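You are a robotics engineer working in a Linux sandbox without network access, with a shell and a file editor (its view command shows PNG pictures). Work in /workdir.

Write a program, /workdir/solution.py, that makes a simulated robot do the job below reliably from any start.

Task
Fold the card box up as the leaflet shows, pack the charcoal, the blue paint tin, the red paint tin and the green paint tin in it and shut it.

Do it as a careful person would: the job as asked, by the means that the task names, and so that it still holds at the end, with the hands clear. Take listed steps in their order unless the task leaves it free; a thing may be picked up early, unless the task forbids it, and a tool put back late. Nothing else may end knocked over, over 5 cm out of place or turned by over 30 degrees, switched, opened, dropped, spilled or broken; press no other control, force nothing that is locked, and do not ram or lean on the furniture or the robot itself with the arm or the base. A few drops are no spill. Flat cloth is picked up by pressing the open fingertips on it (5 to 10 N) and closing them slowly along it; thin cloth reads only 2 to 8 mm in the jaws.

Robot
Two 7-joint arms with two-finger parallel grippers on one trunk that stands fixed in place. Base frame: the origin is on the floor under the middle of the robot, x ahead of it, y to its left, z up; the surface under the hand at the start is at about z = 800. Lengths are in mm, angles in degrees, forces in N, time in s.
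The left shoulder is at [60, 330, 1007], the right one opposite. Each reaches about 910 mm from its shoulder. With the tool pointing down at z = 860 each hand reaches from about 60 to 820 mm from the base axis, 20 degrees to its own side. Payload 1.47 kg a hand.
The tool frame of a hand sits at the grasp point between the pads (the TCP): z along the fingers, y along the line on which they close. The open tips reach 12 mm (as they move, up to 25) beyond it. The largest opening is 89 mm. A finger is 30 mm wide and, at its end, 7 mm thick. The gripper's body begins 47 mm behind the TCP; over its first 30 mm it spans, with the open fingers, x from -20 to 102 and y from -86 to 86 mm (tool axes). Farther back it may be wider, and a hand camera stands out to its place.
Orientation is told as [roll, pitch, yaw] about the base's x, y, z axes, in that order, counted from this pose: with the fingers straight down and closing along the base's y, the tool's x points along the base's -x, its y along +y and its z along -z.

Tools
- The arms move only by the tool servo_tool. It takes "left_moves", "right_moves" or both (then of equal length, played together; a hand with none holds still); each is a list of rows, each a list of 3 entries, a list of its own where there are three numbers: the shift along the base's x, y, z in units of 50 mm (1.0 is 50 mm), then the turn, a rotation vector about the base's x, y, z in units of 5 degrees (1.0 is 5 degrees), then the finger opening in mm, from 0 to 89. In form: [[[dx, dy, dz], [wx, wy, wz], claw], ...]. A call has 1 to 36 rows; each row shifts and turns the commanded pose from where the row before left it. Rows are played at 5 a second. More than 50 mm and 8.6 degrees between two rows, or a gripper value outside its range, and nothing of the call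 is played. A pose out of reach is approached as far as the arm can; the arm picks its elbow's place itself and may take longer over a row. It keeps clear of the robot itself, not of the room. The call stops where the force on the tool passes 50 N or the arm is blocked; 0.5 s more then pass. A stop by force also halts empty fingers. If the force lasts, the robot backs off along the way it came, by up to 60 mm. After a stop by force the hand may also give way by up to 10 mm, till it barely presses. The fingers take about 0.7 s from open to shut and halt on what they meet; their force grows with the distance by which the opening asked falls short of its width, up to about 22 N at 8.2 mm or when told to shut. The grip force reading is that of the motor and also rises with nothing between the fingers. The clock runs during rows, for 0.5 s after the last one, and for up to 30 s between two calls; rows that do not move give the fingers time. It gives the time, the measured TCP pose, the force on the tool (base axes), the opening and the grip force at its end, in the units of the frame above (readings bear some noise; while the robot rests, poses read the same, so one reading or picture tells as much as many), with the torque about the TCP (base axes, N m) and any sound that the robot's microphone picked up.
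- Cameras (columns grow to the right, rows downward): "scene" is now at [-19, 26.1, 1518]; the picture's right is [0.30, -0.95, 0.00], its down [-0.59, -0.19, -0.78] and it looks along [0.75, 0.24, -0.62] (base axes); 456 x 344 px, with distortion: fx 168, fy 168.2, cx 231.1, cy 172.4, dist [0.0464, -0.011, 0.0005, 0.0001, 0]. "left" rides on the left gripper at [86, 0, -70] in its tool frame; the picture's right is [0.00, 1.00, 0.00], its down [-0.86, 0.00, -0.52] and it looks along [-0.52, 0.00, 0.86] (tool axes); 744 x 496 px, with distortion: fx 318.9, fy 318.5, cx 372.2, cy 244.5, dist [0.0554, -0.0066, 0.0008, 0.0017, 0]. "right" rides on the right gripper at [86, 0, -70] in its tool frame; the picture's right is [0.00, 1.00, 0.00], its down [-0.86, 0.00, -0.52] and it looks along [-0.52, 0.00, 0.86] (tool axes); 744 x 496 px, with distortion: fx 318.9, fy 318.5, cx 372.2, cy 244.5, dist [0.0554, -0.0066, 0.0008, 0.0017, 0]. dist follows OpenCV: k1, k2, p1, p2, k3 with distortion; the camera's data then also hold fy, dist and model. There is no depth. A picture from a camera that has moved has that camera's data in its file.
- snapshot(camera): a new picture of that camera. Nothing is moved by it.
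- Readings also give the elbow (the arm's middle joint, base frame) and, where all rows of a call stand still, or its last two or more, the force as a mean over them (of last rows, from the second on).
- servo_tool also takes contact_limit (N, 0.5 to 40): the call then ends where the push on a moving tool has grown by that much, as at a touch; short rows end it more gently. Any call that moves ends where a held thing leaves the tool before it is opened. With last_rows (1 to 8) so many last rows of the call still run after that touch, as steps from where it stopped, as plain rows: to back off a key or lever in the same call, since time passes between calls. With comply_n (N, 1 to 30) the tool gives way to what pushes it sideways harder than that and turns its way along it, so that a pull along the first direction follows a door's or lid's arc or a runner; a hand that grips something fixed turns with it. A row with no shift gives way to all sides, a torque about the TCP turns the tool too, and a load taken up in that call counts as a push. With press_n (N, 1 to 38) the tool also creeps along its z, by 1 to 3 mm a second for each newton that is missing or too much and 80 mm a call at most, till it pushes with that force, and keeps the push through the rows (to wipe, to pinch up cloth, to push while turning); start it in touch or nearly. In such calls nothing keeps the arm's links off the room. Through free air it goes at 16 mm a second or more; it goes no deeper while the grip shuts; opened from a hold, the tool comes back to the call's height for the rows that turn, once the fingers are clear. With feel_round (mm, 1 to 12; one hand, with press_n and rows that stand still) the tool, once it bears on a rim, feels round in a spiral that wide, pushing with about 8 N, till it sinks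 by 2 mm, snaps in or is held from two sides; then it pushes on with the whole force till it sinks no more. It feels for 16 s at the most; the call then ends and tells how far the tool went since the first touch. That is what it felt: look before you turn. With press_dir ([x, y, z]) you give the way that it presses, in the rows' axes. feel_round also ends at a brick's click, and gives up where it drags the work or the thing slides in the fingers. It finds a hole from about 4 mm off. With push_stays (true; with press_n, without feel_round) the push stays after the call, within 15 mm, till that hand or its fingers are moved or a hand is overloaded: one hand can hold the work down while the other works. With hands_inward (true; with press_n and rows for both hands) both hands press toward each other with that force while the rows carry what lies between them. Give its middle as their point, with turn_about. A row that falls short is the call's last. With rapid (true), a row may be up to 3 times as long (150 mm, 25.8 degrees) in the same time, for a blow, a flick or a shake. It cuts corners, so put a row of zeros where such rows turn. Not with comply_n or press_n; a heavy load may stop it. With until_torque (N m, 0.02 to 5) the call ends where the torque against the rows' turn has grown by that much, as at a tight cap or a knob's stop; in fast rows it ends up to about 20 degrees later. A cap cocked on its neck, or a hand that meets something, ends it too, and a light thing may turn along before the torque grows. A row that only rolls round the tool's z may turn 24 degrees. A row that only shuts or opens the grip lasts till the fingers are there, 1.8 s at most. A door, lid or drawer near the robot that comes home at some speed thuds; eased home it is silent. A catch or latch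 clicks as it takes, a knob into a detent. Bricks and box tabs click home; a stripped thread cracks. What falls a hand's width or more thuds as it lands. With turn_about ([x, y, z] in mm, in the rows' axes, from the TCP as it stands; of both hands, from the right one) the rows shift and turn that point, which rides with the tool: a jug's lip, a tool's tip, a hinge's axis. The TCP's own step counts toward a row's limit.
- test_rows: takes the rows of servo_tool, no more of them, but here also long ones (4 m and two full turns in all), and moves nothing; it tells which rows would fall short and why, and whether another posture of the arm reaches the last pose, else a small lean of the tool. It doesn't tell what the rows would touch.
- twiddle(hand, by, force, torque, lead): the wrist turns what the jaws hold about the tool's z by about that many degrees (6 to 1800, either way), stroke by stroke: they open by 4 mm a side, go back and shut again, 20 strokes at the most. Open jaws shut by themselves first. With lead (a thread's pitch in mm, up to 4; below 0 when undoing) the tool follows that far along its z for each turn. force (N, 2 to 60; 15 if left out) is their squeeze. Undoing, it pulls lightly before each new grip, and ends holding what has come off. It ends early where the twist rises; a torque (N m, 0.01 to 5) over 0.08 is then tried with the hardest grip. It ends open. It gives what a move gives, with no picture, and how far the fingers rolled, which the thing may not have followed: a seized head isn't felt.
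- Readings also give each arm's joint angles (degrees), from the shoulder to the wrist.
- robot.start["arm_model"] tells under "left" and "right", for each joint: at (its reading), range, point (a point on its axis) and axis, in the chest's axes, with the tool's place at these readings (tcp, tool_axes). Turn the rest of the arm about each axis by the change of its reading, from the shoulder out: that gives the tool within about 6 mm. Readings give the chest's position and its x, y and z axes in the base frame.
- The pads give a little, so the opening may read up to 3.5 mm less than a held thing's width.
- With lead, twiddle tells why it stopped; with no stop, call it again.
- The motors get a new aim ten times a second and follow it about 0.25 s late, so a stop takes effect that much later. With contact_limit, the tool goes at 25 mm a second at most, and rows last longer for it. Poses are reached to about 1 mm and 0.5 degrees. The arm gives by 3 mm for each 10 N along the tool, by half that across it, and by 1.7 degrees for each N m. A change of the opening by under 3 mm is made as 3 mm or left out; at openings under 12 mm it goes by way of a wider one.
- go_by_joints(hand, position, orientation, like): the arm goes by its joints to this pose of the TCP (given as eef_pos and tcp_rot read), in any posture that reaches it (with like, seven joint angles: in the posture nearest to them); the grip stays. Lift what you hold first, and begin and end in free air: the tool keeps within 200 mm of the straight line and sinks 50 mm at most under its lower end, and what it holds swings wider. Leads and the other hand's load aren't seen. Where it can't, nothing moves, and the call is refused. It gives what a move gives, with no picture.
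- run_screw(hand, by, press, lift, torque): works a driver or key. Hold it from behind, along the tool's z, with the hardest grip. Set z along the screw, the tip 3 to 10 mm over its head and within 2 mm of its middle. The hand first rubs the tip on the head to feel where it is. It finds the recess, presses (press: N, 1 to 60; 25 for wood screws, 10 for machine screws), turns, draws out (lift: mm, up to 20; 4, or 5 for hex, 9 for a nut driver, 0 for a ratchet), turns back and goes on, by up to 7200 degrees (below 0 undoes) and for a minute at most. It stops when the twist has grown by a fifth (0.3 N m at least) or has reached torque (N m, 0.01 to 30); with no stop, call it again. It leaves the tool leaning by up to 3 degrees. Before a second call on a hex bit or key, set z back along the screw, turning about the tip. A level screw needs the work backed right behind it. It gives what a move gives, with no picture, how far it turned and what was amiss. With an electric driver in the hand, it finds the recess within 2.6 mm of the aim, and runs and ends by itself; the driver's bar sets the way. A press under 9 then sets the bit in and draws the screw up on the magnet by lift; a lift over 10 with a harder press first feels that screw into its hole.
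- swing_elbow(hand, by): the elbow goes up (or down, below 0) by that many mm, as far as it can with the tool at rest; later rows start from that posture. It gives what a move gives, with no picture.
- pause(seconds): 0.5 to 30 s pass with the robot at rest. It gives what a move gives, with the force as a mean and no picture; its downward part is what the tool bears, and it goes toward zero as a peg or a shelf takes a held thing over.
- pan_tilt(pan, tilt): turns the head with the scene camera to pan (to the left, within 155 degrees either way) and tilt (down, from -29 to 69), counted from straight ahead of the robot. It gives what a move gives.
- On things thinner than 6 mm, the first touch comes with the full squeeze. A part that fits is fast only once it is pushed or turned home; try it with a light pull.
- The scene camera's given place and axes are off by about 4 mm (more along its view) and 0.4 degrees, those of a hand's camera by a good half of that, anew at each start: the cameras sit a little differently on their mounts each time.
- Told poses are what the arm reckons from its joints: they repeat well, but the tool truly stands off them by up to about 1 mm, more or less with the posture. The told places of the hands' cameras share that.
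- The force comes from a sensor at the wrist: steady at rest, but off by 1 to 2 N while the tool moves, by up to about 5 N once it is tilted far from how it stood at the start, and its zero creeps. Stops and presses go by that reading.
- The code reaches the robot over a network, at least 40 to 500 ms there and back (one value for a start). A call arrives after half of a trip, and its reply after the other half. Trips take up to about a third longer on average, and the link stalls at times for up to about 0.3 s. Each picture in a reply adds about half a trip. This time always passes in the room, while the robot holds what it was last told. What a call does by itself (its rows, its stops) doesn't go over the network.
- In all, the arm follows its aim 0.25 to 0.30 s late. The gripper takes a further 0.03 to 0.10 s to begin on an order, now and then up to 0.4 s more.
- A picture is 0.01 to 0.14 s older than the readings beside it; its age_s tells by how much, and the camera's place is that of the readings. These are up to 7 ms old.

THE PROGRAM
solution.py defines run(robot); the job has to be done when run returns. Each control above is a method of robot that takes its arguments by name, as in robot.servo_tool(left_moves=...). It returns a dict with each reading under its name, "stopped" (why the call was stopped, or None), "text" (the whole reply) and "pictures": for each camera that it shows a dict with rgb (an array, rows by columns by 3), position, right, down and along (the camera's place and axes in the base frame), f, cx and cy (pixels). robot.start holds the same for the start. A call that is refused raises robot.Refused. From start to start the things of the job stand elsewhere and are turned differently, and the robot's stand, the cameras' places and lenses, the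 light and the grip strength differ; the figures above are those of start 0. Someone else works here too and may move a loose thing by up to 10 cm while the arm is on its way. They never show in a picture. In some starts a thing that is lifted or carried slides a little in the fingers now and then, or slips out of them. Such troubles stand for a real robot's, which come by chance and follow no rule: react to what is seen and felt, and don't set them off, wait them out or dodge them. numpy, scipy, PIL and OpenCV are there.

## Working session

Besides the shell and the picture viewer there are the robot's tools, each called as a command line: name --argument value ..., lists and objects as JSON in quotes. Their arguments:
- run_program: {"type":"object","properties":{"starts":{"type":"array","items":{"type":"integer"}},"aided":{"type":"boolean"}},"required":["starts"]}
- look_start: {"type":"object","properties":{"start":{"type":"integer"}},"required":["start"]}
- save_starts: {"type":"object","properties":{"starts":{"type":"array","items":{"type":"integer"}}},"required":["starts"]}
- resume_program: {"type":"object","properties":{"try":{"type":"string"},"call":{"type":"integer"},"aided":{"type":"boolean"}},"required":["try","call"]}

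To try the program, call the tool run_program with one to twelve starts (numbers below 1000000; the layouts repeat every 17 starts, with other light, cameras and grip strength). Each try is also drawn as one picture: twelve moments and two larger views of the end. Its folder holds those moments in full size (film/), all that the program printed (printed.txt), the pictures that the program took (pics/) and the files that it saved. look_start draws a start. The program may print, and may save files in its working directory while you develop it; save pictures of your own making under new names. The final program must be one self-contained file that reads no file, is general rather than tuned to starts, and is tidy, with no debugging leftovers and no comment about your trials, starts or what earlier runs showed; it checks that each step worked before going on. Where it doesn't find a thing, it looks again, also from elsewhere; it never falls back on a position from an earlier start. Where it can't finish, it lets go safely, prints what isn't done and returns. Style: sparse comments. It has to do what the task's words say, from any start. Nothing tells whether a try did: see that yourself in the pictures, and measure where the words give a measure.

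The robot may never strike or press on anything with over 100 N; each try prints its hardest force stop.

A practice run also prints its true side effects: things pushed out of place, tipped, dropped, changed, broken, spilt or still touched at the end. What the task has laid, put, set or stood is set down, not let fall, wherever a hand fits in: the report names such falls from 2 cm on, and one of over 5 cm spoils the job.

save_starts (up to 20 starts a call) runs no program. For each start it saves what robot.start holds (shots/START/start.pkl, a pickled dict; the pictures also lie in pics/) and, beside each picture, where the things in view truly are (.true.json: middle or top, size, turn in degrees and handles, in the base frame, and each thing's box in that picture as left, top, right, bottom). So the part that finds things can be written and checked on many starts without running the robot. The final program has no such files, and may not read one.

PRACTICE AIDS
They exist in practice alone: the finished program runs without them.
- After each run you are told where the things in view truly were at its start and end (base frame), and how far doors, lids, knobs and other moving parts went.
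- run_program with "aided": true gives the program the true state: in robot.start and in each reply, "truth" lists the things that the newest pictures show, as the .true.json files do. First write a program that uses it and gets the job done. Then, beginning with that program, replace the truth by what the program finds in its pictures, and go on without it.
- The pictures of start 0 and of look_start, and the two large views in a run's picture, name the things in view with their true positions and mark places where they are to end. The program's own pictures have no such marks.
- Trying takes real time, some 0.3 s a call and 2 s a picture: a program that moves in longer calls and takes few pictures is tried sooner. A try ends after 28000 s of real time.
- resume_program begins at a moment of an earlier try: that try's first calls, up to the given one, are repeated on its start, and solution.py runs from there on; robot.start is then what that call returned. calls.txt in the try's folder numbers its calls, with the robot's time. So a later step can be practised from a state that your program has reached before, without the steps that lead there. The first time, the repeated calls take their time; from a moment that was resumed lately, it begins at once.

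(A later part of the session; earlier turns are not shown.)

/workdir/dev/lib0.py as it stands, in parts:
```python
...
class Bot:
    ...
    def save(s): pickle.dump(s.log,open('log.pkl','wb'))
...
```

```bash
cd /workdir; for f in dev/lib0.py dev/kin.py dev/ops.py dev/e4.py dev/mk.sh dev/geo.py; do echo "=== $f"; cat $f; done; ls runs shots | head -80
```

```text
=== dev/lib0.py
import numpy as np, cv2, pickle, json
from scipy.spatial.transform import Rotation as Rot
np.set_printoptions(precision=1,suppress=True,linewidth=200)
R0=np.diag([-1.,1,-1])
def Rof(rpy): return Rot.from_euler('xyz',rpy,degrees=True).as_matrix()@R0
def rot(axis,deg):
    a=np.array(axis,float); return Rot.from_rotvec(a/np.linalg.norm(a)*np.radians(deg)).as_matrix()
X,Y,Z=np.eye(3)
HANDS=('left','right')
class Bot:
    def __init__(s,robot):
        s.robot=robot; s.r=robot.start
        s.g={h:min(89,max(0,s.r[h+'_grip_width'])) for h in HANDS}
        s.log=[]; s.th={}; s.note(s.r); s.cmd={h:s.pose(h) for h in HANDS}
    def note(s,r):
        s.r={**s.r,**r}
        for t in r.get('truth',[]): s.th[t['name']]=t
        s.now={t['name']:t for t in r.get('truth',[])}
        for l in r['text'].split('\n'):
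            if 'reach' in l or 'sound' in l or 'click' in l or 'heard' in l: print('   !!',l[:200])
        return r
    def pose(s,h): return np.array(s.r[h+'_eef_pos'],float),Rof(s.r[h+'_tcp_rot'])
    def F(s,h): return np.array(s.r[h+'_ft_force'])
    def rows(s,h,way,step=35,turn=7):
        p0,Ra=s.cmd[h]; rows=[]
        for p,R,g in way:
            R=Ra if R is None else R; p=p0 if p is None else np.array(p,float)
            g=s.g[h] if g is None else g; g0=s.g[h]; s.g[h]=g
            w=Rot.from_matrix(R@Ra.T).as_rotvec(degrees=True); d=p-p0
            n=int(max(1,np.ceil(np.linalg.norm(d)/step),np.ceil(np.linalg.norm(w)/turn)))
            rows+=[[list(d/n/50),list(w/n/5),float(g0+(g-g0)*(i+1)/n)] for i in range(n)]
            p0,Ra=p,R
        s.cmd[h]=(p0,Ra)
        return rows
    def path(s,h,way,step=35,turn=7,**kw):
        rows=s.rows(h,way,step,turn)
        for i in range(0,len(rows),36):
            r=s.note(s.robot.servo_tool(**{h+'_moves':rows[i:i+36]},**kw))
            if r['stopped']: break
        if r['stopped'] or 'press_n' in kw or 'comply_n' in kw or 'out of reach' in r['text']: s.cmd[h]=s.pose(h)
        return r
    def go(s,h,p,R=None,g=None,**kw): return s.path(h,[(p,R,g)],**kw)
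    def by(s,h,d,g=None,**kw): return s.go(h,s.cmd[h][0]+np.array(d,float),None,g,**kw)
    def press(s,h,n,rows=6,**kw): return s.path(h,[(None,None,None)]*rows,press_n=n,press_dir=[0,0,-1],**kw)
    def snap(s,c):
        r=s.note(s.robot.snapshot(camera=c)); s.log.append(dict(s.r)); return r['pictures'][c]
    def pause(s,t): return s.note(s.robot.pause(seconds=t))
    def say(s,tag,h):
        r=s.r; p,R=s.pose(h); t=p+R[:,2]*tip(r[h+'_grip_width'])
        if hasattr(s,'Rb'): t=s.Rb.T@(t-s.c); F=s.Rb.T@s.F(h)
        else: F=s.F(h)
        print(f"{r['time_s']:6.1f}",tag,h[0],t,'F',F,f"g{r[h+'_grip_width']:.0f}",'STOP' if r['stopped'] else '',s.angles())
    def angles(s):
        ab=lambda n:''.join(w[0] for w in n.split()[2:])+('*' if n.endswith('wing') else '')
        b=s.now.get('card box')
        return ' '.join(f"{ab(n)}={t['now']:.0f}" for n,t in sorted(s.now.items()) if 'now' in t and abs(t['now'])>0.4)+(" box %.0f %.0f %.0f %.0f t%.0f"%(*b['centre'],b['yaw'],b['tilt']) if b else '')
    def save(s): pickle.dump(s.log,open('log.pkl','wb'))
def tip(g): return 11+np.sqrt(55**2-(35.465-(88.9-g)/2)**2)-42.04
def boxframe(b):
    t=b.th['card box']; c=np.array([*t['centre'][:2],800.]); Rb=rot(Z,t['yaw']); b.c=c; b.Rb=Rb
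    return (lambda x,y,z:c+Rb@np.array([x,y,z],float)),Rb
at=lambda p,R,g=0:p-R[:,2]*tip(g)
def pad(p,R,g,side):
    # TCP for the tip edge of one pad at p; side=+1: the finger at tool +y
    return p-R[:,2]*tip(g)-R[:,1]*side*g/2
def tool(d,c):
    d=np.array(d,float); d/=np.linalg.norm(d); c=np.array(c,float); c-=d*(c@d); c/=np.linalg.norm(c)
    return np.column_stack([c,np.cross(d,c),d])
sin=lambda a:np.sin(np.radians(a)); cos=lambda a:np.cos(np.radians(a))
=== dev/kin.py
class Arm:
    def __init__(s,model,chest):
        s.at=np.array(model['at'],float); s.range=np.array(model['range'],float)
        s.point=np.array(model['point'],float)+chest; s.axis=np.array(model['axis'],float)
        s.axis/=np.linalg.norm(s.axis,axis=1)[:,None]
        s.tcp=np.array(model['tcp'],float)+chest; s.tool=np.array(model['tool_axes'],float).T
        u,_,v=np.linalg.svd(s.tool); s.tool=u@v
        s.K=np.array([np.cross(np.eye(3),a) for a in s.axis]); s.K2=s.K@s.K
    def fk(s,q):
        a=np.radians(np.asarray(q)-s.at)
        Rs=np.eye(3)+np.sin(a)[:,None,None]*s.K+(1-np.cos(a))[:,None,None]*s.K2
        R=np.eye(3); t=np.zeros(3); pts=[]; axs=[]
        for i in range(7):
            pts.append(R@s.point[i]+t); axs.append(R@s.axis[i])
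            t=t+R@(s.point[i]-Rs[i]@s.point[i]); R=R@Rs[i]
        return R@s.tcp+t,R@s.tool,np.array(pts),np.array(axs)
    def ik(s,p,R,q,iters=40,up=True):
        q=np.array(q,float); lo,hi=s.range.T
        for it in range(iters):
            p0,Rc,pts,axs=s.fk(q)
            e=np.r_[(p-p0)/300,Rot.from_matrix(R@Rc.T).as_rotvec()]
            J=np.vstack([np.cross(axs,p0-pts).T/300,axs.T])
            Ji=J.T@np.linalg.inv(J@J.T+1e-3*np.eye(6))
            dq=Ji@e
            if up and it<iters-6:
                gz=np.cross(axs,pts[3]-pts)[:,2]/300; gz[3:]=0
                gl=-np.sign(q-(lo+hi)/2)*np.clip(1-np.minimum(q-lo,hi-q)/30,0,1)
                dq+=(np.eye(7)-Ji@J)@(0.15*gz+0.3*gl)
            elif np.linalg.norm(e)<1e-3: break
            dq*=min(1,0.3/max(1e-9,np.abs(dq).max()))
            q=np.clip(q+np.degrees(dq),lo,hi)
        p0,Rc,pts,axs=s.fk(q)
        return q,np.linalg.norm(p-p0)+300*Rot.from_matrix(R@Rc.T).magnitude(),pts
=== dev/ops.py
class Job(Bot):
    def __init__(s,robot):
        super().__init__(robot)
        s.arm={h:Arm(ARM[h],np.array([0,0,1007.])) for h in HANDS}
        s.locate()
    def locate(s):
        if 'card box' not in s.now: print('box not in truth')
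        s.B,_=boxframe(s)
    def W(s,p,R,g=0,off=0):
        # box-frame fingertip point -> waypoint; off: the point's place along the closing axis
        return (s.c+s.Rb@(np.array(p,float)-R[:,2]*tip(g)-R[:,1]*off),s.Rb@R,g)
    def fly(s,h,w,zmin=None):
        p,R,g=w; p0,Ra=s.cmd[h]
        if zmin is not None and p0[2]<zmin: s.path(h,[(np.r_[p0[:2],zmin],None,None)]); p0,Ra=s.cmd[h]
        arm=s.arm[h]; q=np.array(s.r[h+'_joint angles']); rng=arm.range.copy(); arm.range[6]=(-900,900)
        sw=Rot.from_matrix(R@Ra.T).as_rotvec()
        for k in np.linspace(0,1,9)[1:]:
            q,e,_=arm.ik(p0+(p-p0)*k,Rot.from_rotvec(sw*k).as_matrix()@Ra,q,15,up=False)
        arm.range[:]=rng
        extra=0 if abs(q[6])<176 else -360*np.sign(q[6])*(1 if h=='right' else -1)*np.sign(arm.axis[6]@arm.tool[:,2])*(1 if h=='right' else -1)
        n=12 if extra else 1
        return s.path(h,[(p0+(p-p0)*k,Rot.from_rotvec(sw*k).as_matrix()@Ra@rot(Z,extra*k),g) for k in np.linspace(0,1,n+1)[1:]],step=45,turn=8.4)
    def hold(s,h,x,y,cam=-1,n=28):
        e=1 if h=='right' else -1
        R=tool([0,e*sin(35),-cos(35)],[cam,0,0])
        s.fly(h,s.W([x,y-e*20,130],R),950)
        s.path(h,[s.W([x,y,40],R),s.W([x,y,9],R)],step=25)
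        s.press(h,n,6,push_stays=True); s.say('hold',h); s.locate()
    def lift(s,h,edge,u,L,R,force,top):
        # edge: point on the free edge; u: direction to the crease
        edge=np.array(edge,float); u=np.array(u,float); o=edge-u*14
        s.fly(h,s.W(o+[0,0,110],R),930)
        s.path(h,[s.W(o+[0,0,30],R),s.W(o+[0,0,6],R)],step=25)
        s.by(h,[0,0,-12],contact_limit=2,step=2); s.say('table',h)
        s.by(h,[0,0,-0.5])
        s.by(h,s.Rb@u*16,contact_limit=4,step=2); s.say('edge',h)
        d=list(s.Rb@u); p0=s.cmd[h][0]
        arc=lambda t:s.Rb@(u*L*(1-cos(t))+Z*(L-2)*sin(t))
        s.path(h,[(None,None,None)]*3+[(p0+arc(t),None,None) for t in np.arange(4,top+1,4)],press_n=force,press_dir=d); s.say('lifted',h)
        s.pause(2)
        s.by(h,-s.Rb@u*35,step=12); s.say('off',h); s.cmd[h]=s.pose(h)
    def side(s,sx,over=135):
        h='left'; R=tool(-Z,Y); u=-sx*X
        s.lift(h,[sx*142.5,-25,0],u,51,R,15,44)
        P=lambda x,z:s.W([sx*(x+6),25,z],R)
        arc=lambda t,r=38:P(91.5+r*cos(t)+1.5*sin(t),1.5+r*sin(t)-1.5*cos(t))
        s.path(h,[P(160,30),P(156,5),P(146,5)],step=15)
        s.path(h,[P(137,12),P(125,23),P(110,31)]+[arc(t) for t in np.r_[np.arange(90,over,6),over]],step=6); s.say('over',h)
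        s.pause(8); s.say('held',h)
        s.path(h,[arc(120,40),arc(100,42),P(125,42),P(125,110)],step=20); s.say('side',h); s.locate()
    def ear(s,h,sx,sy,over=147):
        R=tool(-Z,[0,sy,0]); e=-sx*np.sign(R[0,1]); z=14
        P=lambda x,y,g,z=z:s.W([sx*x,sy*y,z],R,g,e*g/2)     # middle of the inner pad
        s.fly(h,P(135,112,70,110),930)
        gend=3+58*sin(over)
        s.path(h,[P(130,112,70,40),P(130,112,70)],step=25)
        s.path(h,[P(100,116,70),P(80,112,70),P(66,100,70),P(56,85,70),P(50,65,60),P(48,45,50),P(50,35,44),P(93.5-gend,35,gend)],step=8); s.say('ear',h)
        s.pause(8); s.say('held',h)
        s.path(h,[P(50,40,60),P(45,65,70),P(48,90,70),P(60,108,70),P(60,108,70,110)],step=15); s.say('ear',h); s.locate()
=== dev/e4.py
def run(robot):
    b=Job(robot)
    b.fly('left',b.W([50,120,250],tool(-Z,Y)))
    b.hold('right',0,-30)
    b.side(1); b.side(-1)
    b.ear('left',1,1); b.ear('left',-1,1)
    b.fly('left',b.W([0,150,250],tool(-Z,Y)))
    b.by('right',[0,-30,130])
    b.fly('right',b.W([0,-220,200],tool(-Z,-Y)))
    b.hold('left',0,35,cam=1)
    b.ear('right',1,-1); b.ear('right',-1,-1)
    b.fly('right',b.W([0,-220,170],tool(-Z,-Y),89)); b.snap('right')
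    b.save()
=== dev/mk.sh
cd /workdir; cat dev/lib0.py dev/kin.py dev/armc.py dev/ops.py dev/$1.py > solution.py
=== dev/geo.py
import numpy as np, cv2
def project(cam,P):
    d=np.asarray(P,float)-cam['position']
    z=d@np.asarray(cam['along']); x=(d@np.asarray(cam['right']))/z; y=(d@np.asarray(cam['down']))/z
    k1,k2,p1,p2,k3=cam['dist']; r2=x*x+y*y
    s=1+k1*r2+k2*r2*r2+k3*r2**3
    u=x*s+2*p1*x*y+p2*(r2+2*x*x); v=y*s+p1*(r2+2*y*y)+2*p2*x*y
    uv=np.stack([u*cam['f']+cam['cx'],v*cam['fy']+cam['cy']],-1)
    uv[(z<=1)|(r2>3.5)]=-1e4
    return uv
def ortho(cam,c,yaw,xr,yr,z,s):
    xs=np.arange(xr[0],xr[1],1/s); ys=np.arange(yr[1],yr[0],-1/s)
    X,Y=np.meshgrid(xs,ys); a=np.radians(yaw)
    P=np.stack([c[0]+X*np.cos(a)-Y*np.sin(a),c[1]+X*np.sin(a)+Y*np.cos(a),np.full_like(X,z)],-1)
    uv=project(cam,P).astype(np.float32)
    return cv2.remap(cam['rgb'],uv[...,0],uv[...,1],cv2.INTER_CUBIC)
runs:
002_start0
003_start0
004_start0
005_start5
006_start5
007_start5
008_start5
009_start5
010_start5
011_start5
012_start5
013_start5
014_start5

shots:
0
1
10
11
12
13
14
15
16
2
3
4
5
6
7
8
9
```

View /workdir/start0/pics/000_scene.png

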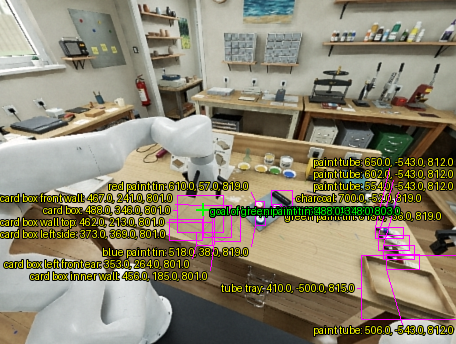

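```bash
cd /workdir; ls runs/014_start5 runs/014_start5/* | head -60; cat runs/014_start5/printed.txt | head -60; cat dev/armc.py | head -c 2500; ls shots/5 shots/5/pics; ls /workdir /workdir/dev
```

```text
runs/014_start5/calls.txt
runs/014_start5/film.png
runs/014_start5/log.pkl
runs/014_start5/printed.txt
runs/014_start5/solution.py

runs/014_start5:
calls.txt
film
film.png
log.pkl
pics
printed.txt
solution.py

runs/014_start5/film:
00_0s.png
01_16s.png
02_28s.png
03_48s.png
04_62s.png
05_76s.png
06_95s.png
07_109s.png
08_122s.png
09_149s.png
10_174s.png
11_193s.png

runs/014_start5/pics:
000_left.json
000_left.png
000_right.json
000_right.png
000_scene.json
000_scene.png
082_right.json
082_right.png
   !! right hand out of reach, approached as far as the arm can: row 1 (row 1: joint 7 at its end (1 is at the shoulder); short by 23.0 mm and 1.0 degrees)
  22.6 hold r [  0.3 -51.2  94.2] F [-0.1  0.1  0.1] g0   box 488 195 801 -1 t0
  29.6 table l [158.  -24.7  -0. ] F [-0.6 -0.   0.3] g0 STOP  box 488 195 801 -1 t0
  32.8 edge l [141.7 -24.3  -0. ] F [1.8 0.1 2.6] g0   box 482 196 802 -2 t0
  36.3 lifted l [ 55.4 -25.4  33.6] F [-0.5  0.3  0. ] g0   box 467 199 802 -4 t0
  40.2 off l [ 91.1 -25.4  33.6] F [ 0.3 -0.2 -0.2] g0   box 467 199 802 -4 t0
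  47.5 over l [71.5 25.4 29.5] F [-0.1  0.3  0. ] g0   box 467 199 802 -4 t0
  56.2 held l [71.5 25.6 29.5] F [ 0.1  0.4 -0.2] g0   box 467 199 802 -4 t0
  58.5 side l [130.4  25.5 110. ] F [-0.2  0.1 -0.5] g0   box 467 199 802 -4 t0
  64.3 table l [-156.5  -24.1   -6.4] F [0.2 0.3 0.2] g0   box 467 199 802 -4 t0
  66.5 edge l [-154.   -24.1   -6.4] F [-0.4  0.2 -0.1] g0 STOP  box 469 199 802 -3 t0
  70.0 lifted l [-101.   -24.7   27.4] F [-0.   0.2  0.3] g0   box 469 199 802 -3 t0
  73.9 off l [-135.9  -24.2   26.7] F [-0.3 -0.2 -0.4] g0   box 469 199 802 -3 t0
  80.6 over l [-71.3  25.2  29.9] F [-0.1  0.3 -0.3] g0   box 469 199 802 -3 t0
  89.3 held l [-71.5  25.1  29.9] F [-0.1 -0.1 -0.3] g0   box 469 199 802 -3 t0
  91.5 side l [-131.2   24.7  111.1] F [ 0.1  0.1 -0.2] g0   box 469 199 802 -3 t0
 100.5 ear l [76.1 34.4 14.4] F [-0.   0.3  0. ] g35   box 469 199 802 -3 t0
 109.2 held l [76.2 34.4 14.5] F [-0.   0.1 -0.1] g35   box 469 199 802 -3 t0
 112.7 ear l [ 95.7 107.4 110.5] F [-0.1 -0.1 -0.9] g70   box 469 199 802 -3 t0
 122.3 ear l [-75.6  34.2  15.2] F [-0.3 -0.1 -0.2] g34   box 469 199 802 -3 t0
 130.9 held l [-75.5  34.4  15.2] F [-0.3 -0.  -0.1] g34   box 469 199 802 -3 t0
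 134.4 ear l [-94.2 107.8 111. ] F [-0.5 -0.1  0. ] g70   box 469 199 802 -3 t0
   !! right hand out of reach, approached as far as the arm can: row 3 (row 3: joint 7 at its end (1 is at the shoulder); short by 17.0 mm and 0.0 degrees)
 147.3 hold l [ 0.4 34.5  4.5] F [-12.4  -0.9  28.2] g0   box 470 199 801 -3 t0
 156.3 ear r [ 75.  -35.4  13.8] F [ 0.1  0.3 -0.1] g35   box 471 199 801 -3 t0
 165.0 held r [ 74.9 -35.4  13.8] F [-0.   0.1  0. ] g35   box 471 199 801 -4 t0
 169.2 ear r [  93.8 -108.4  109.4] F [-0.2  0.2 -0.1] g70   box 472 199 801 -4 t0
 178.9 ear r [-77.  -34.6  12.9] F [0.2 0.2 0.4] g34   box 472 199 801 -4 t0
 187.5 held r [-77.3 -34.4  12.8] F [-0.1 -0.1  0.1] g34   box 472 199 801 -4 t0
 191.0 ear r [ -96.5 -107.4  109.4] F [-0.   0.4 -0.2] g70   box 472 199 801 -4 t0
ARM={'left': {'at': [65.9, -26.97, -25.76, 115.32, -11.31, 89.44, -137.17], 'range': [[-175.0, 175.0], [-116.0, 118.0], [-175.0, 175.0], [-3.0, 181.0], [-175.0, 175.0], [-95.0, 178.0], [-175.0, 175.0]], 'point': [[60.0, 330.0, 0.0], [60.0, 330.0, 0.0], [5.7, 451.3, 261.1], [43.8, 422.2, 282.6], [306.2, 200.2, 354.5], [306.2, 200.2, 354.5], [361.8, 148.7, 257.3]], 'axis': [[0.0, 0.0, -1.0], [0.9128, 0.4084, 0.0], [0.1852, -0.414, -0.8912], [0.6639, 0.7213, -0.1971], [-0.7341, 0.6789, 0.0119], [0.679, 0.7342, -0.001], [0.0023, -0.0007, 1.0]], 'slides': [False, False, False, False, False, False, False], 'tcp': [361.5, 148.8, 107.5], 'tool_axes': [[-1.0, -0.0011, 0.0023], [-0.0011, 1.0, 0.0007], [-0.0023, 0.0007, -1.0]]}, 'right': {'at': [78.93, -33.18, -44.21, 116.76, -22.47, 88.46, -139.61], 'range': [[-175.0, 175.0], [-116.0, 118.0], [-175.0, 175.0], [-3.0, 181.0], [-175.0, 175.0], [-95.0, 178.0], [-175.0, 175.0]], 'point': [[60.0, -330.0, 0.0], [60.0, -330.0, 0.0], [29.2, -487.4, 245.2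], [71.2, -463.5, 265.8], [352.5, -262.8, 328.3], [352.5, -262.8, 328.3], [410.4, -213.6, 231.3]], 'axis': [[0.0, 0.0, 1.0], [-0.9814, 0.192, 0.0], [-0.1051, -0.5371, 0.8369], [-0.5915, 0.7103, 0.3816], [0.7611, 0.6481, -0.0266], [-0.6483, 0.7614, -0.0004], [0.0004, -0.0002, -1.0]], 'slides': [False, False, False, False, False, False, False], 'tcp': [410.5, -213.6, 81.5], 'tool_axes': [[-1.0, -0.0005, -0.0004], [-0.0005, 1.0, -0.0002], [0.0004, -0.0002, -1.0]]}}
shots/5:
pics
start.pkl

shots/5/pics:
000_left.json
000_left.png
000_left.true.json
000_right.json
000_right.png
000_right.true.json
000_scene.json
000_scene.png
000_scene.true.json
/workdir:
dev
pics
runs
shots
solution.py
start0

/workdir/dev:
a.png
armc.py
b.png
e1.py
e2.py
e3.py
e4.py
geo.py
kin.py
lib0.py
m_left0.png
m_left1.png
m_scene0.png
m_scene1.png
mk.sh
ops.py
```

View /workdir/runs/014_start5/film.png

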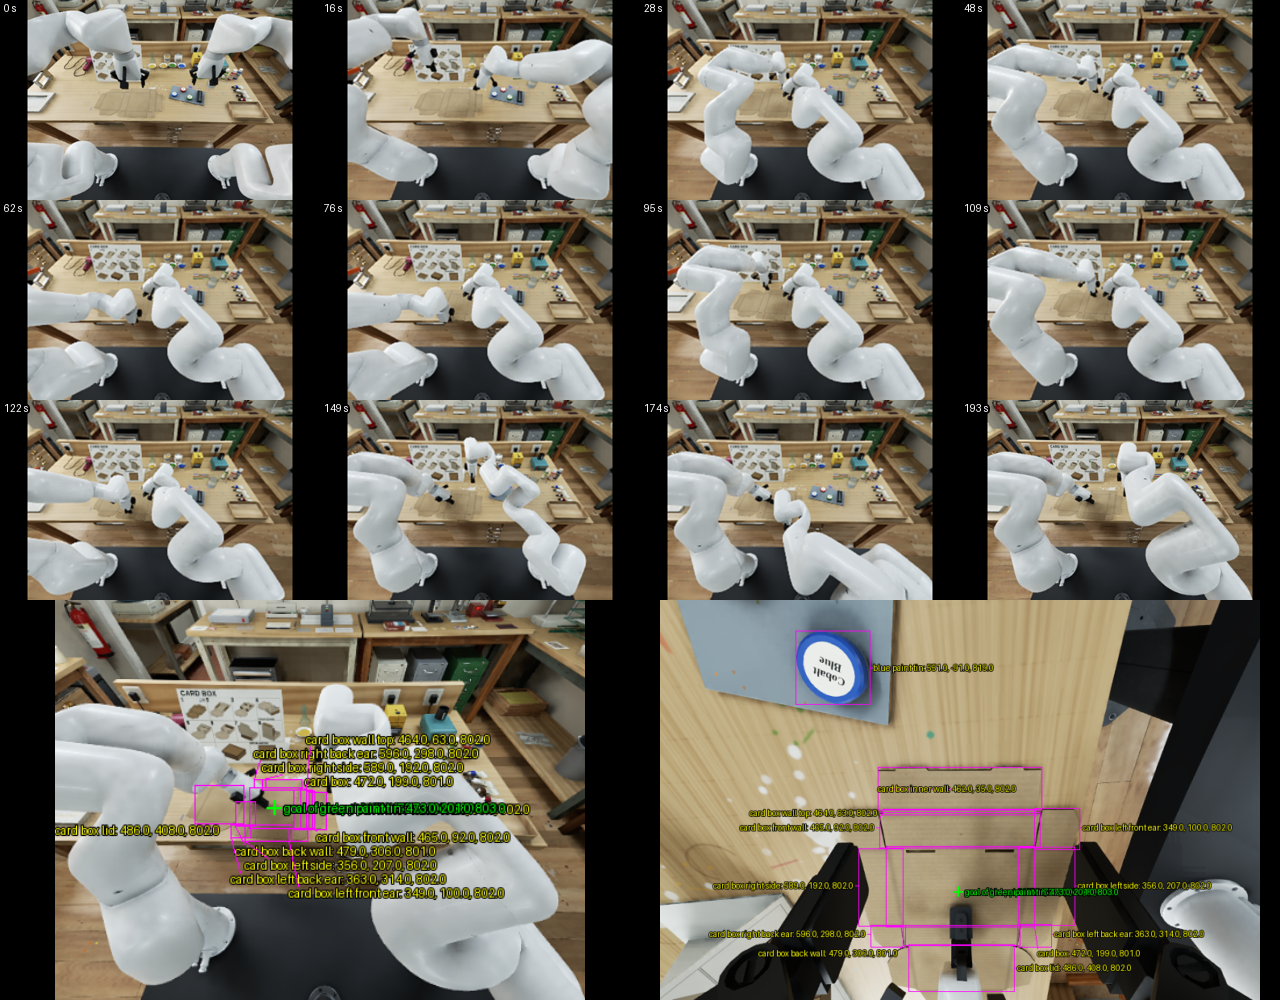

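```bash
cd /workdir; ls pics runs/002_start0/pics runs/003_start0/pics runs/004_start0/pics runs/005_start5/pics; cat dev/e3.py | head -60; cat shots/5/pics/000_scene.true.json | head -c 3000
```

```text
pics:

runs/002_start0/pics:
000_left.json
000_left.png
000_right.json
000_right.png
000_scene.json
000_scene.png
010_scene.json
010_scene.png

runs/003_start0/pics:
000_left.json
000_left.png
000_right.json
000_right.png
000_scene.json
000_scene.png
002_left.json
002_left.png
004_left.json
004_left.png
007_left.json
007_left.png
009_left.json
009_left.png
012_left.json
012_left.png
014_left.json
014_left.png
016_left.json
016_left.png
019_left.json
019_left.png
021_left.json
021_left.png
023_left.json
023_left.png
026_left.json
026_left.png
028_left.json
028_left.png

runs/004_start0/pics:
000_left.json
000_left.png
000_right.json
000_right.png
000_scene.json
000_scene.png
002_left.json
002_left.png
004_left.json
004_left.png
007_left.json
007_left.png
009_left.json
009_left.png
011_left.json
011_left.png
013_left.json
013_left.png
016_left.json
016_left.png

runs/005_start5/pics:
000_left.json
000_left.png
000_right.json
000_right.png
000_scene.json
000_scene.png
004_left.json
004_left.png
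def run(robot):
    b=Bot(robot)
    B,Rb=boxframe(b)
    Rl=Rb@Rof([0,0,270])   # tool +y = box +x
    P=lambda x,z,y=0:at(B(x+6,y,z),Rl)      # leading corner of the shut fingers
    def arc(th,r=38):
        a=np.radians(th); return P(91.5+r*np.cos(a)+1.5*np.sin(a),1.5+r*np.sin(a)-1.5*np.cos(a))
    b.path('left',[(b.pose('left')[0]+[0,0,40],None,0),(P(160,60),Rl,0),(P(160,8),None,None),(P(138,8),None,None)],step=15); b.say('under','left')
    b.path('left',[(P(124,24),None,None),(P(105,34),None,None),(arc(90),None,None)],step=5); b.say('90','left')
    def back(tag='   back'):
        b.path('left',[(arc(100,38),None,None),(arc(70,38),None,None),(P(140,28),None,None)],step=8); b.say(tag,'left')
    def fold(th):
        b.path('left',[(arc(t),None,None) for t in np.r_[60,75,np.arange(90,th+1,5)]],step=8); b.say(f'fold{th}','left')
    def unfold(th):
        b.path('left',[(arc(t,39),None,None) for t in np.arange(th,100,-10)],step=8); back()
    back()
    for i in range(3):
        fold(110); back()
    fold(110); b.pause(5); b.say('5s','left'); back()
    fold(110); b.pause(25); b.say('25s','left'); back()
    b.pause(10); b.say('10s','left')
    for th in (130,145,160,170,180):
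        fold(th); unfold(th)
    b.pause(10); b.say('10s','left')
    b.pause(30); b.say('40s','left')
    b.save()
{"time_s": 0.0, "things": [{"name": "card box", "centre": [488.0, 195.0, 801.0], "size": [183.0, 163.0, 3.0], "yaw": -1.0, "tilt": 0, "foot_top_z": [800.0, 803.0], "box": [169, 159, 211, 192]}, {"name": "charcoal", "centre": [533.0, -293.0, 819.0], "size": [110.0, 36.0, 20.0], "yaw": -12.0, "tilt": 0, "foot_top_z": [809.0, 829.0], "box": [291, 155, 301, 177]}, {"name": "card box inside", "top": [488.0, 197.0, 803.0], "size": [156.0, 126.0], "yaw": -1.0}, {"name": "blue paint tin", "centre": [551.0, -91.0, 819.0], "size": [48.0, 48.0, 21.0], "yaw": -25.0, "tilt": 0, "foot_top_z": [809.0, 830.0], "box": [247, 158, 258, 168]}, {"name": "red paint tin", "centre": [602.0, -169.0, 819.0], "size": [48.0, 48.0, 21.0], "yaw": -10.0, "tilt": 0, "foot_top_z": [809.0, 830.0], "box": [263, 150, 273, 159]}, {"name": "green paint tin", "centre": [519.0, -211.0, 819.0], "size": [48.0, 48.0, 21.0], "yaw": 5.0, "tilt": 0, "foot_top_z": [809.0, 830.0], "box": [273, 163, 284, 173]}, {"name": "card box left side", "centre": [371.0, 198.0, 801.0], "moves": "turns", "axis": [0.02, 1.0, 0.0], "pivot": [397.0, 197.0, 801.0], "now": 0.0, "shut_open": [90.0, 0.0], "box": [167, 190, 206, 203]}, {"name": "card box left front ear", "centre": [368.0, 90.0, 801.0], "handles": [[378.0, 67.0, 801.0]], "moves": "turns", "axis": [-1.0, 0.02, 0.0], "pivot": [368.0, 120.0, 801.0], "now": -0.0, "shut_open": [90.0, 0.0], "box": [205, 193, 219, 202]}, {"name": "goods board", "centre": [559.0, -197.0, 804.0], "size": [150.0, 280.0, 9.0], "yaw": -15.0, "tilt": 0, "foot_top_z": [800.0, 809.0], "box": [242, 146, 305, 183]}, {"name": "card box front wall", "centre": [485.0, 88.0, 801.0], "moves": "turns",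 "axis": [-1.0, 0.02, 0.0], "pivot": [486.0, 113.0, 801.0], "now": -0.0, "shut_open": [90.0, 0.0], "box": [207, 160, 222, 193]}, {"name": "card box wall top", "centre": [485.0, 59.0, 801.0], "moves": "turns", "axis": [-1.0, 0.02, 0.0], "pivot": [485.0, 62.0, 801.0], "now": -0.0, "shut_open": [90.0, 0.0], "box": [219, 161, 223, 192]}, {"name": "card box left back ear", "centre": [374.0, 305.0, 801.0], "handles": [[384.0, 326.0, 801.0]], "moves": "turns", "axis": [1.0, -0.02, 0.0], "pivot": [372.0, 276.0, 801.0], "now": 0.0, "shut_open": [90.0, 0.0], "box": [154, 191, 170, 201]}, {"name": "card box inner wall", "centre": [484.0, 31.0, 801.0], "handles": [[484.0, 13.0, 801.0]], "moves": "turns", "axis": [-1.0, 0.02, 0.0], "pivot": [485.0, 56.0, 801.0], "now": -0.0, "shut_open": [90.0, 0.0], "box": [220, 161, 233, 192]}, {"name": "card box back wall", "centre": [491.0, 302.0, 801.0], "moves": "turns", "axis": [1.0, -0.02, 0.0], "pivot": [490.0, 277.0, 801.0], "now": -0.0, "shut_open": [90.0, 0.0], "box": [157, 159, 178, 191]}, {"name": "card box right side", "centre": [605.0, 192.0, 801.0], "moves": "turns", "axis": [-0.02, -1.0, 0.0], "pivot": [579.0, 193.0, 801.0], "now": 0.0, "shut_open": [90.0, 0.0], "box": [179, 152, 212, 160]}, {"name": "card box right front ear", "centre": [602.0, 85.0, 8
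```

```bash
cd /workdir; python3 -c "
from PIL import Image
import glob
fs=sorted(glob.glob('runs/004_start0/pics/0*_left.png'))[1:]+sorted(glob.glob('runs/003_start0/pics/0*_left.png'))[1:6]
W=Image.new('RGB',(4*496,3*331))
for i,f in enumerate(fs[:12]): W.paste(Image.open(f).resize((496,331)),((i%4)*496,(i//4)*331))
W.save('dev/a.png'); print(fs)
"
```

```text
['runs/004_start0/pics/002_left.png', 'runs/004_start0/pics/004_left.png', 'runs/004_start0/pics/007_left.png', 'runs/004_start0/pics/009_left.png', 'runs/004_start0/pics/011_left.png', 'runs/004_start0/pics/013_left.png', 'runs/004_start0/pics/016_left.png', 'runs/003_start0/pics/002_left.png', 'runs/003_start0/pics/004_left.png', 'runs/003_start0/pics/007_left.png', 'runs/003_start0/pics/009_left.png', 'runs/003_start0/pics/012_left.png']
```

View /workdir/dev/a.png

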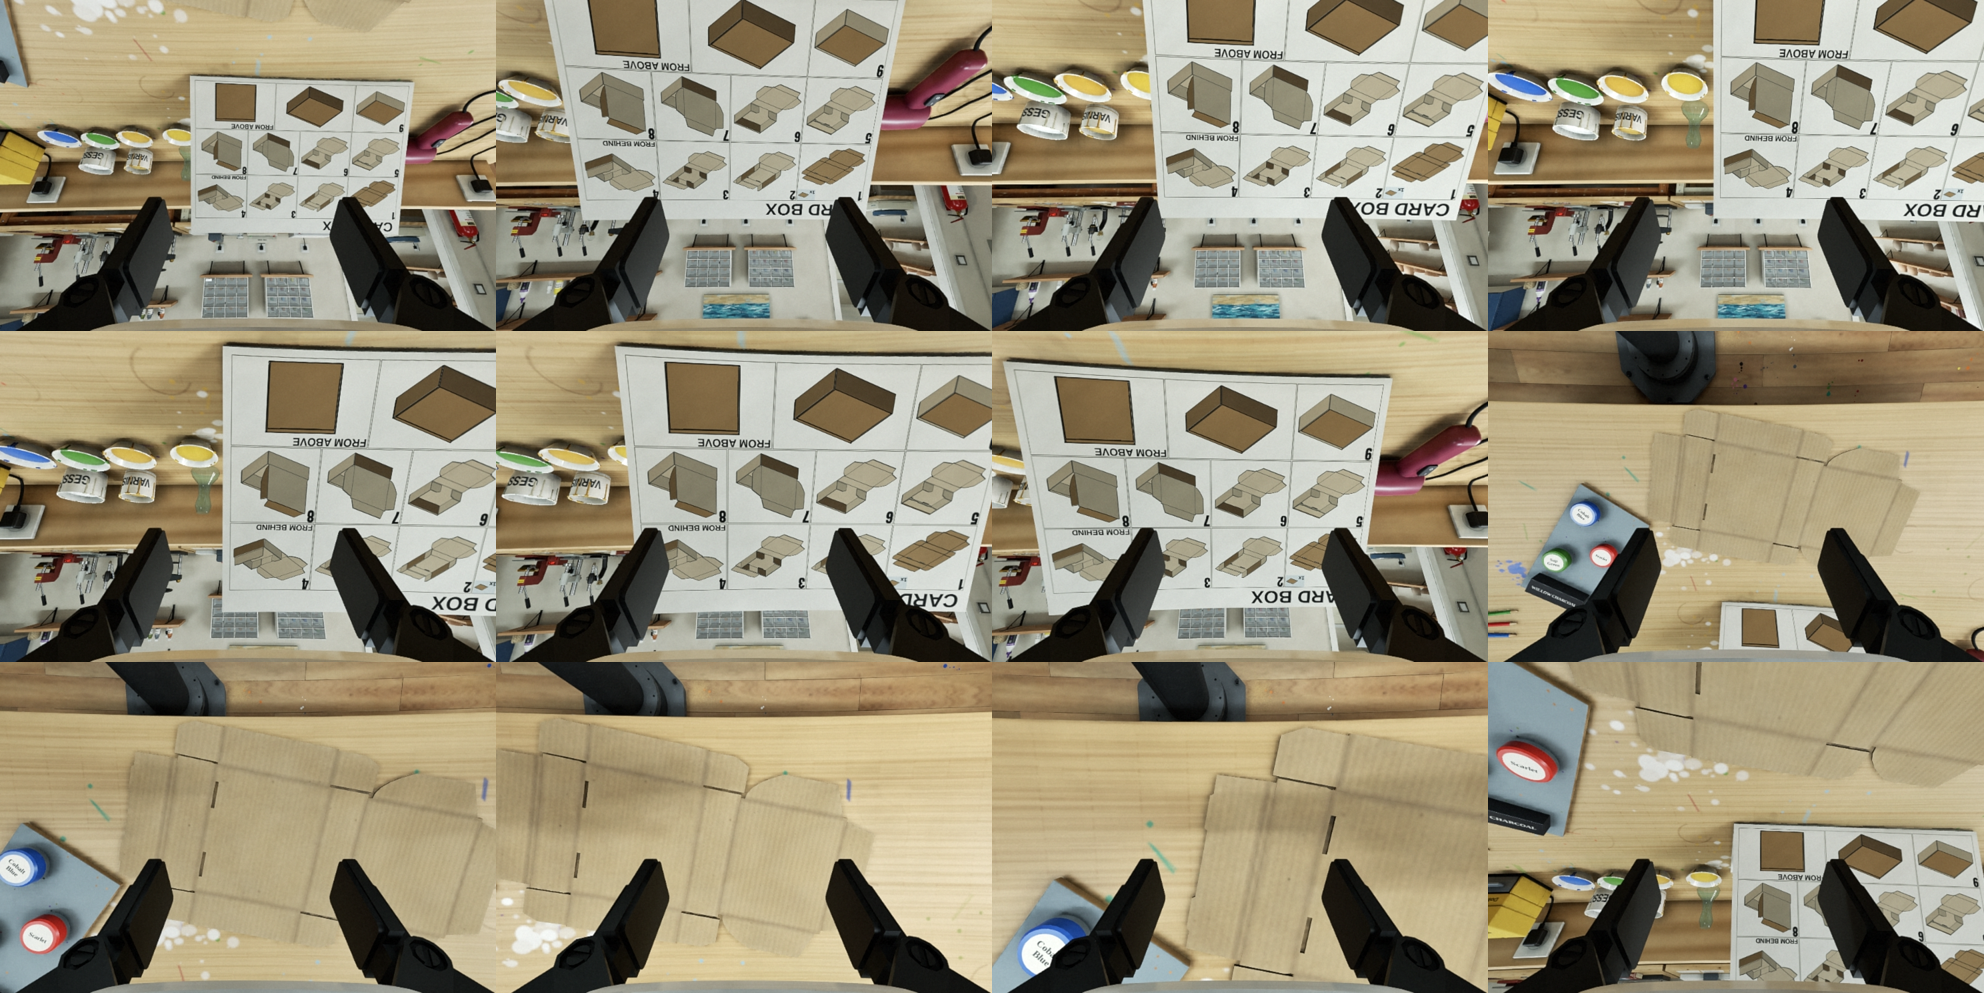

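```bash
cd /workdir; python3 -c "
from PIL import Image
im=Image.open('runs/004_start0/pics/004_left.png').rotate(180).crop((100,130,680,496)).resize((1740,1098),Image.LANCZOS)
im.save('dev/a.png')
"
```

```text
(no output)
```

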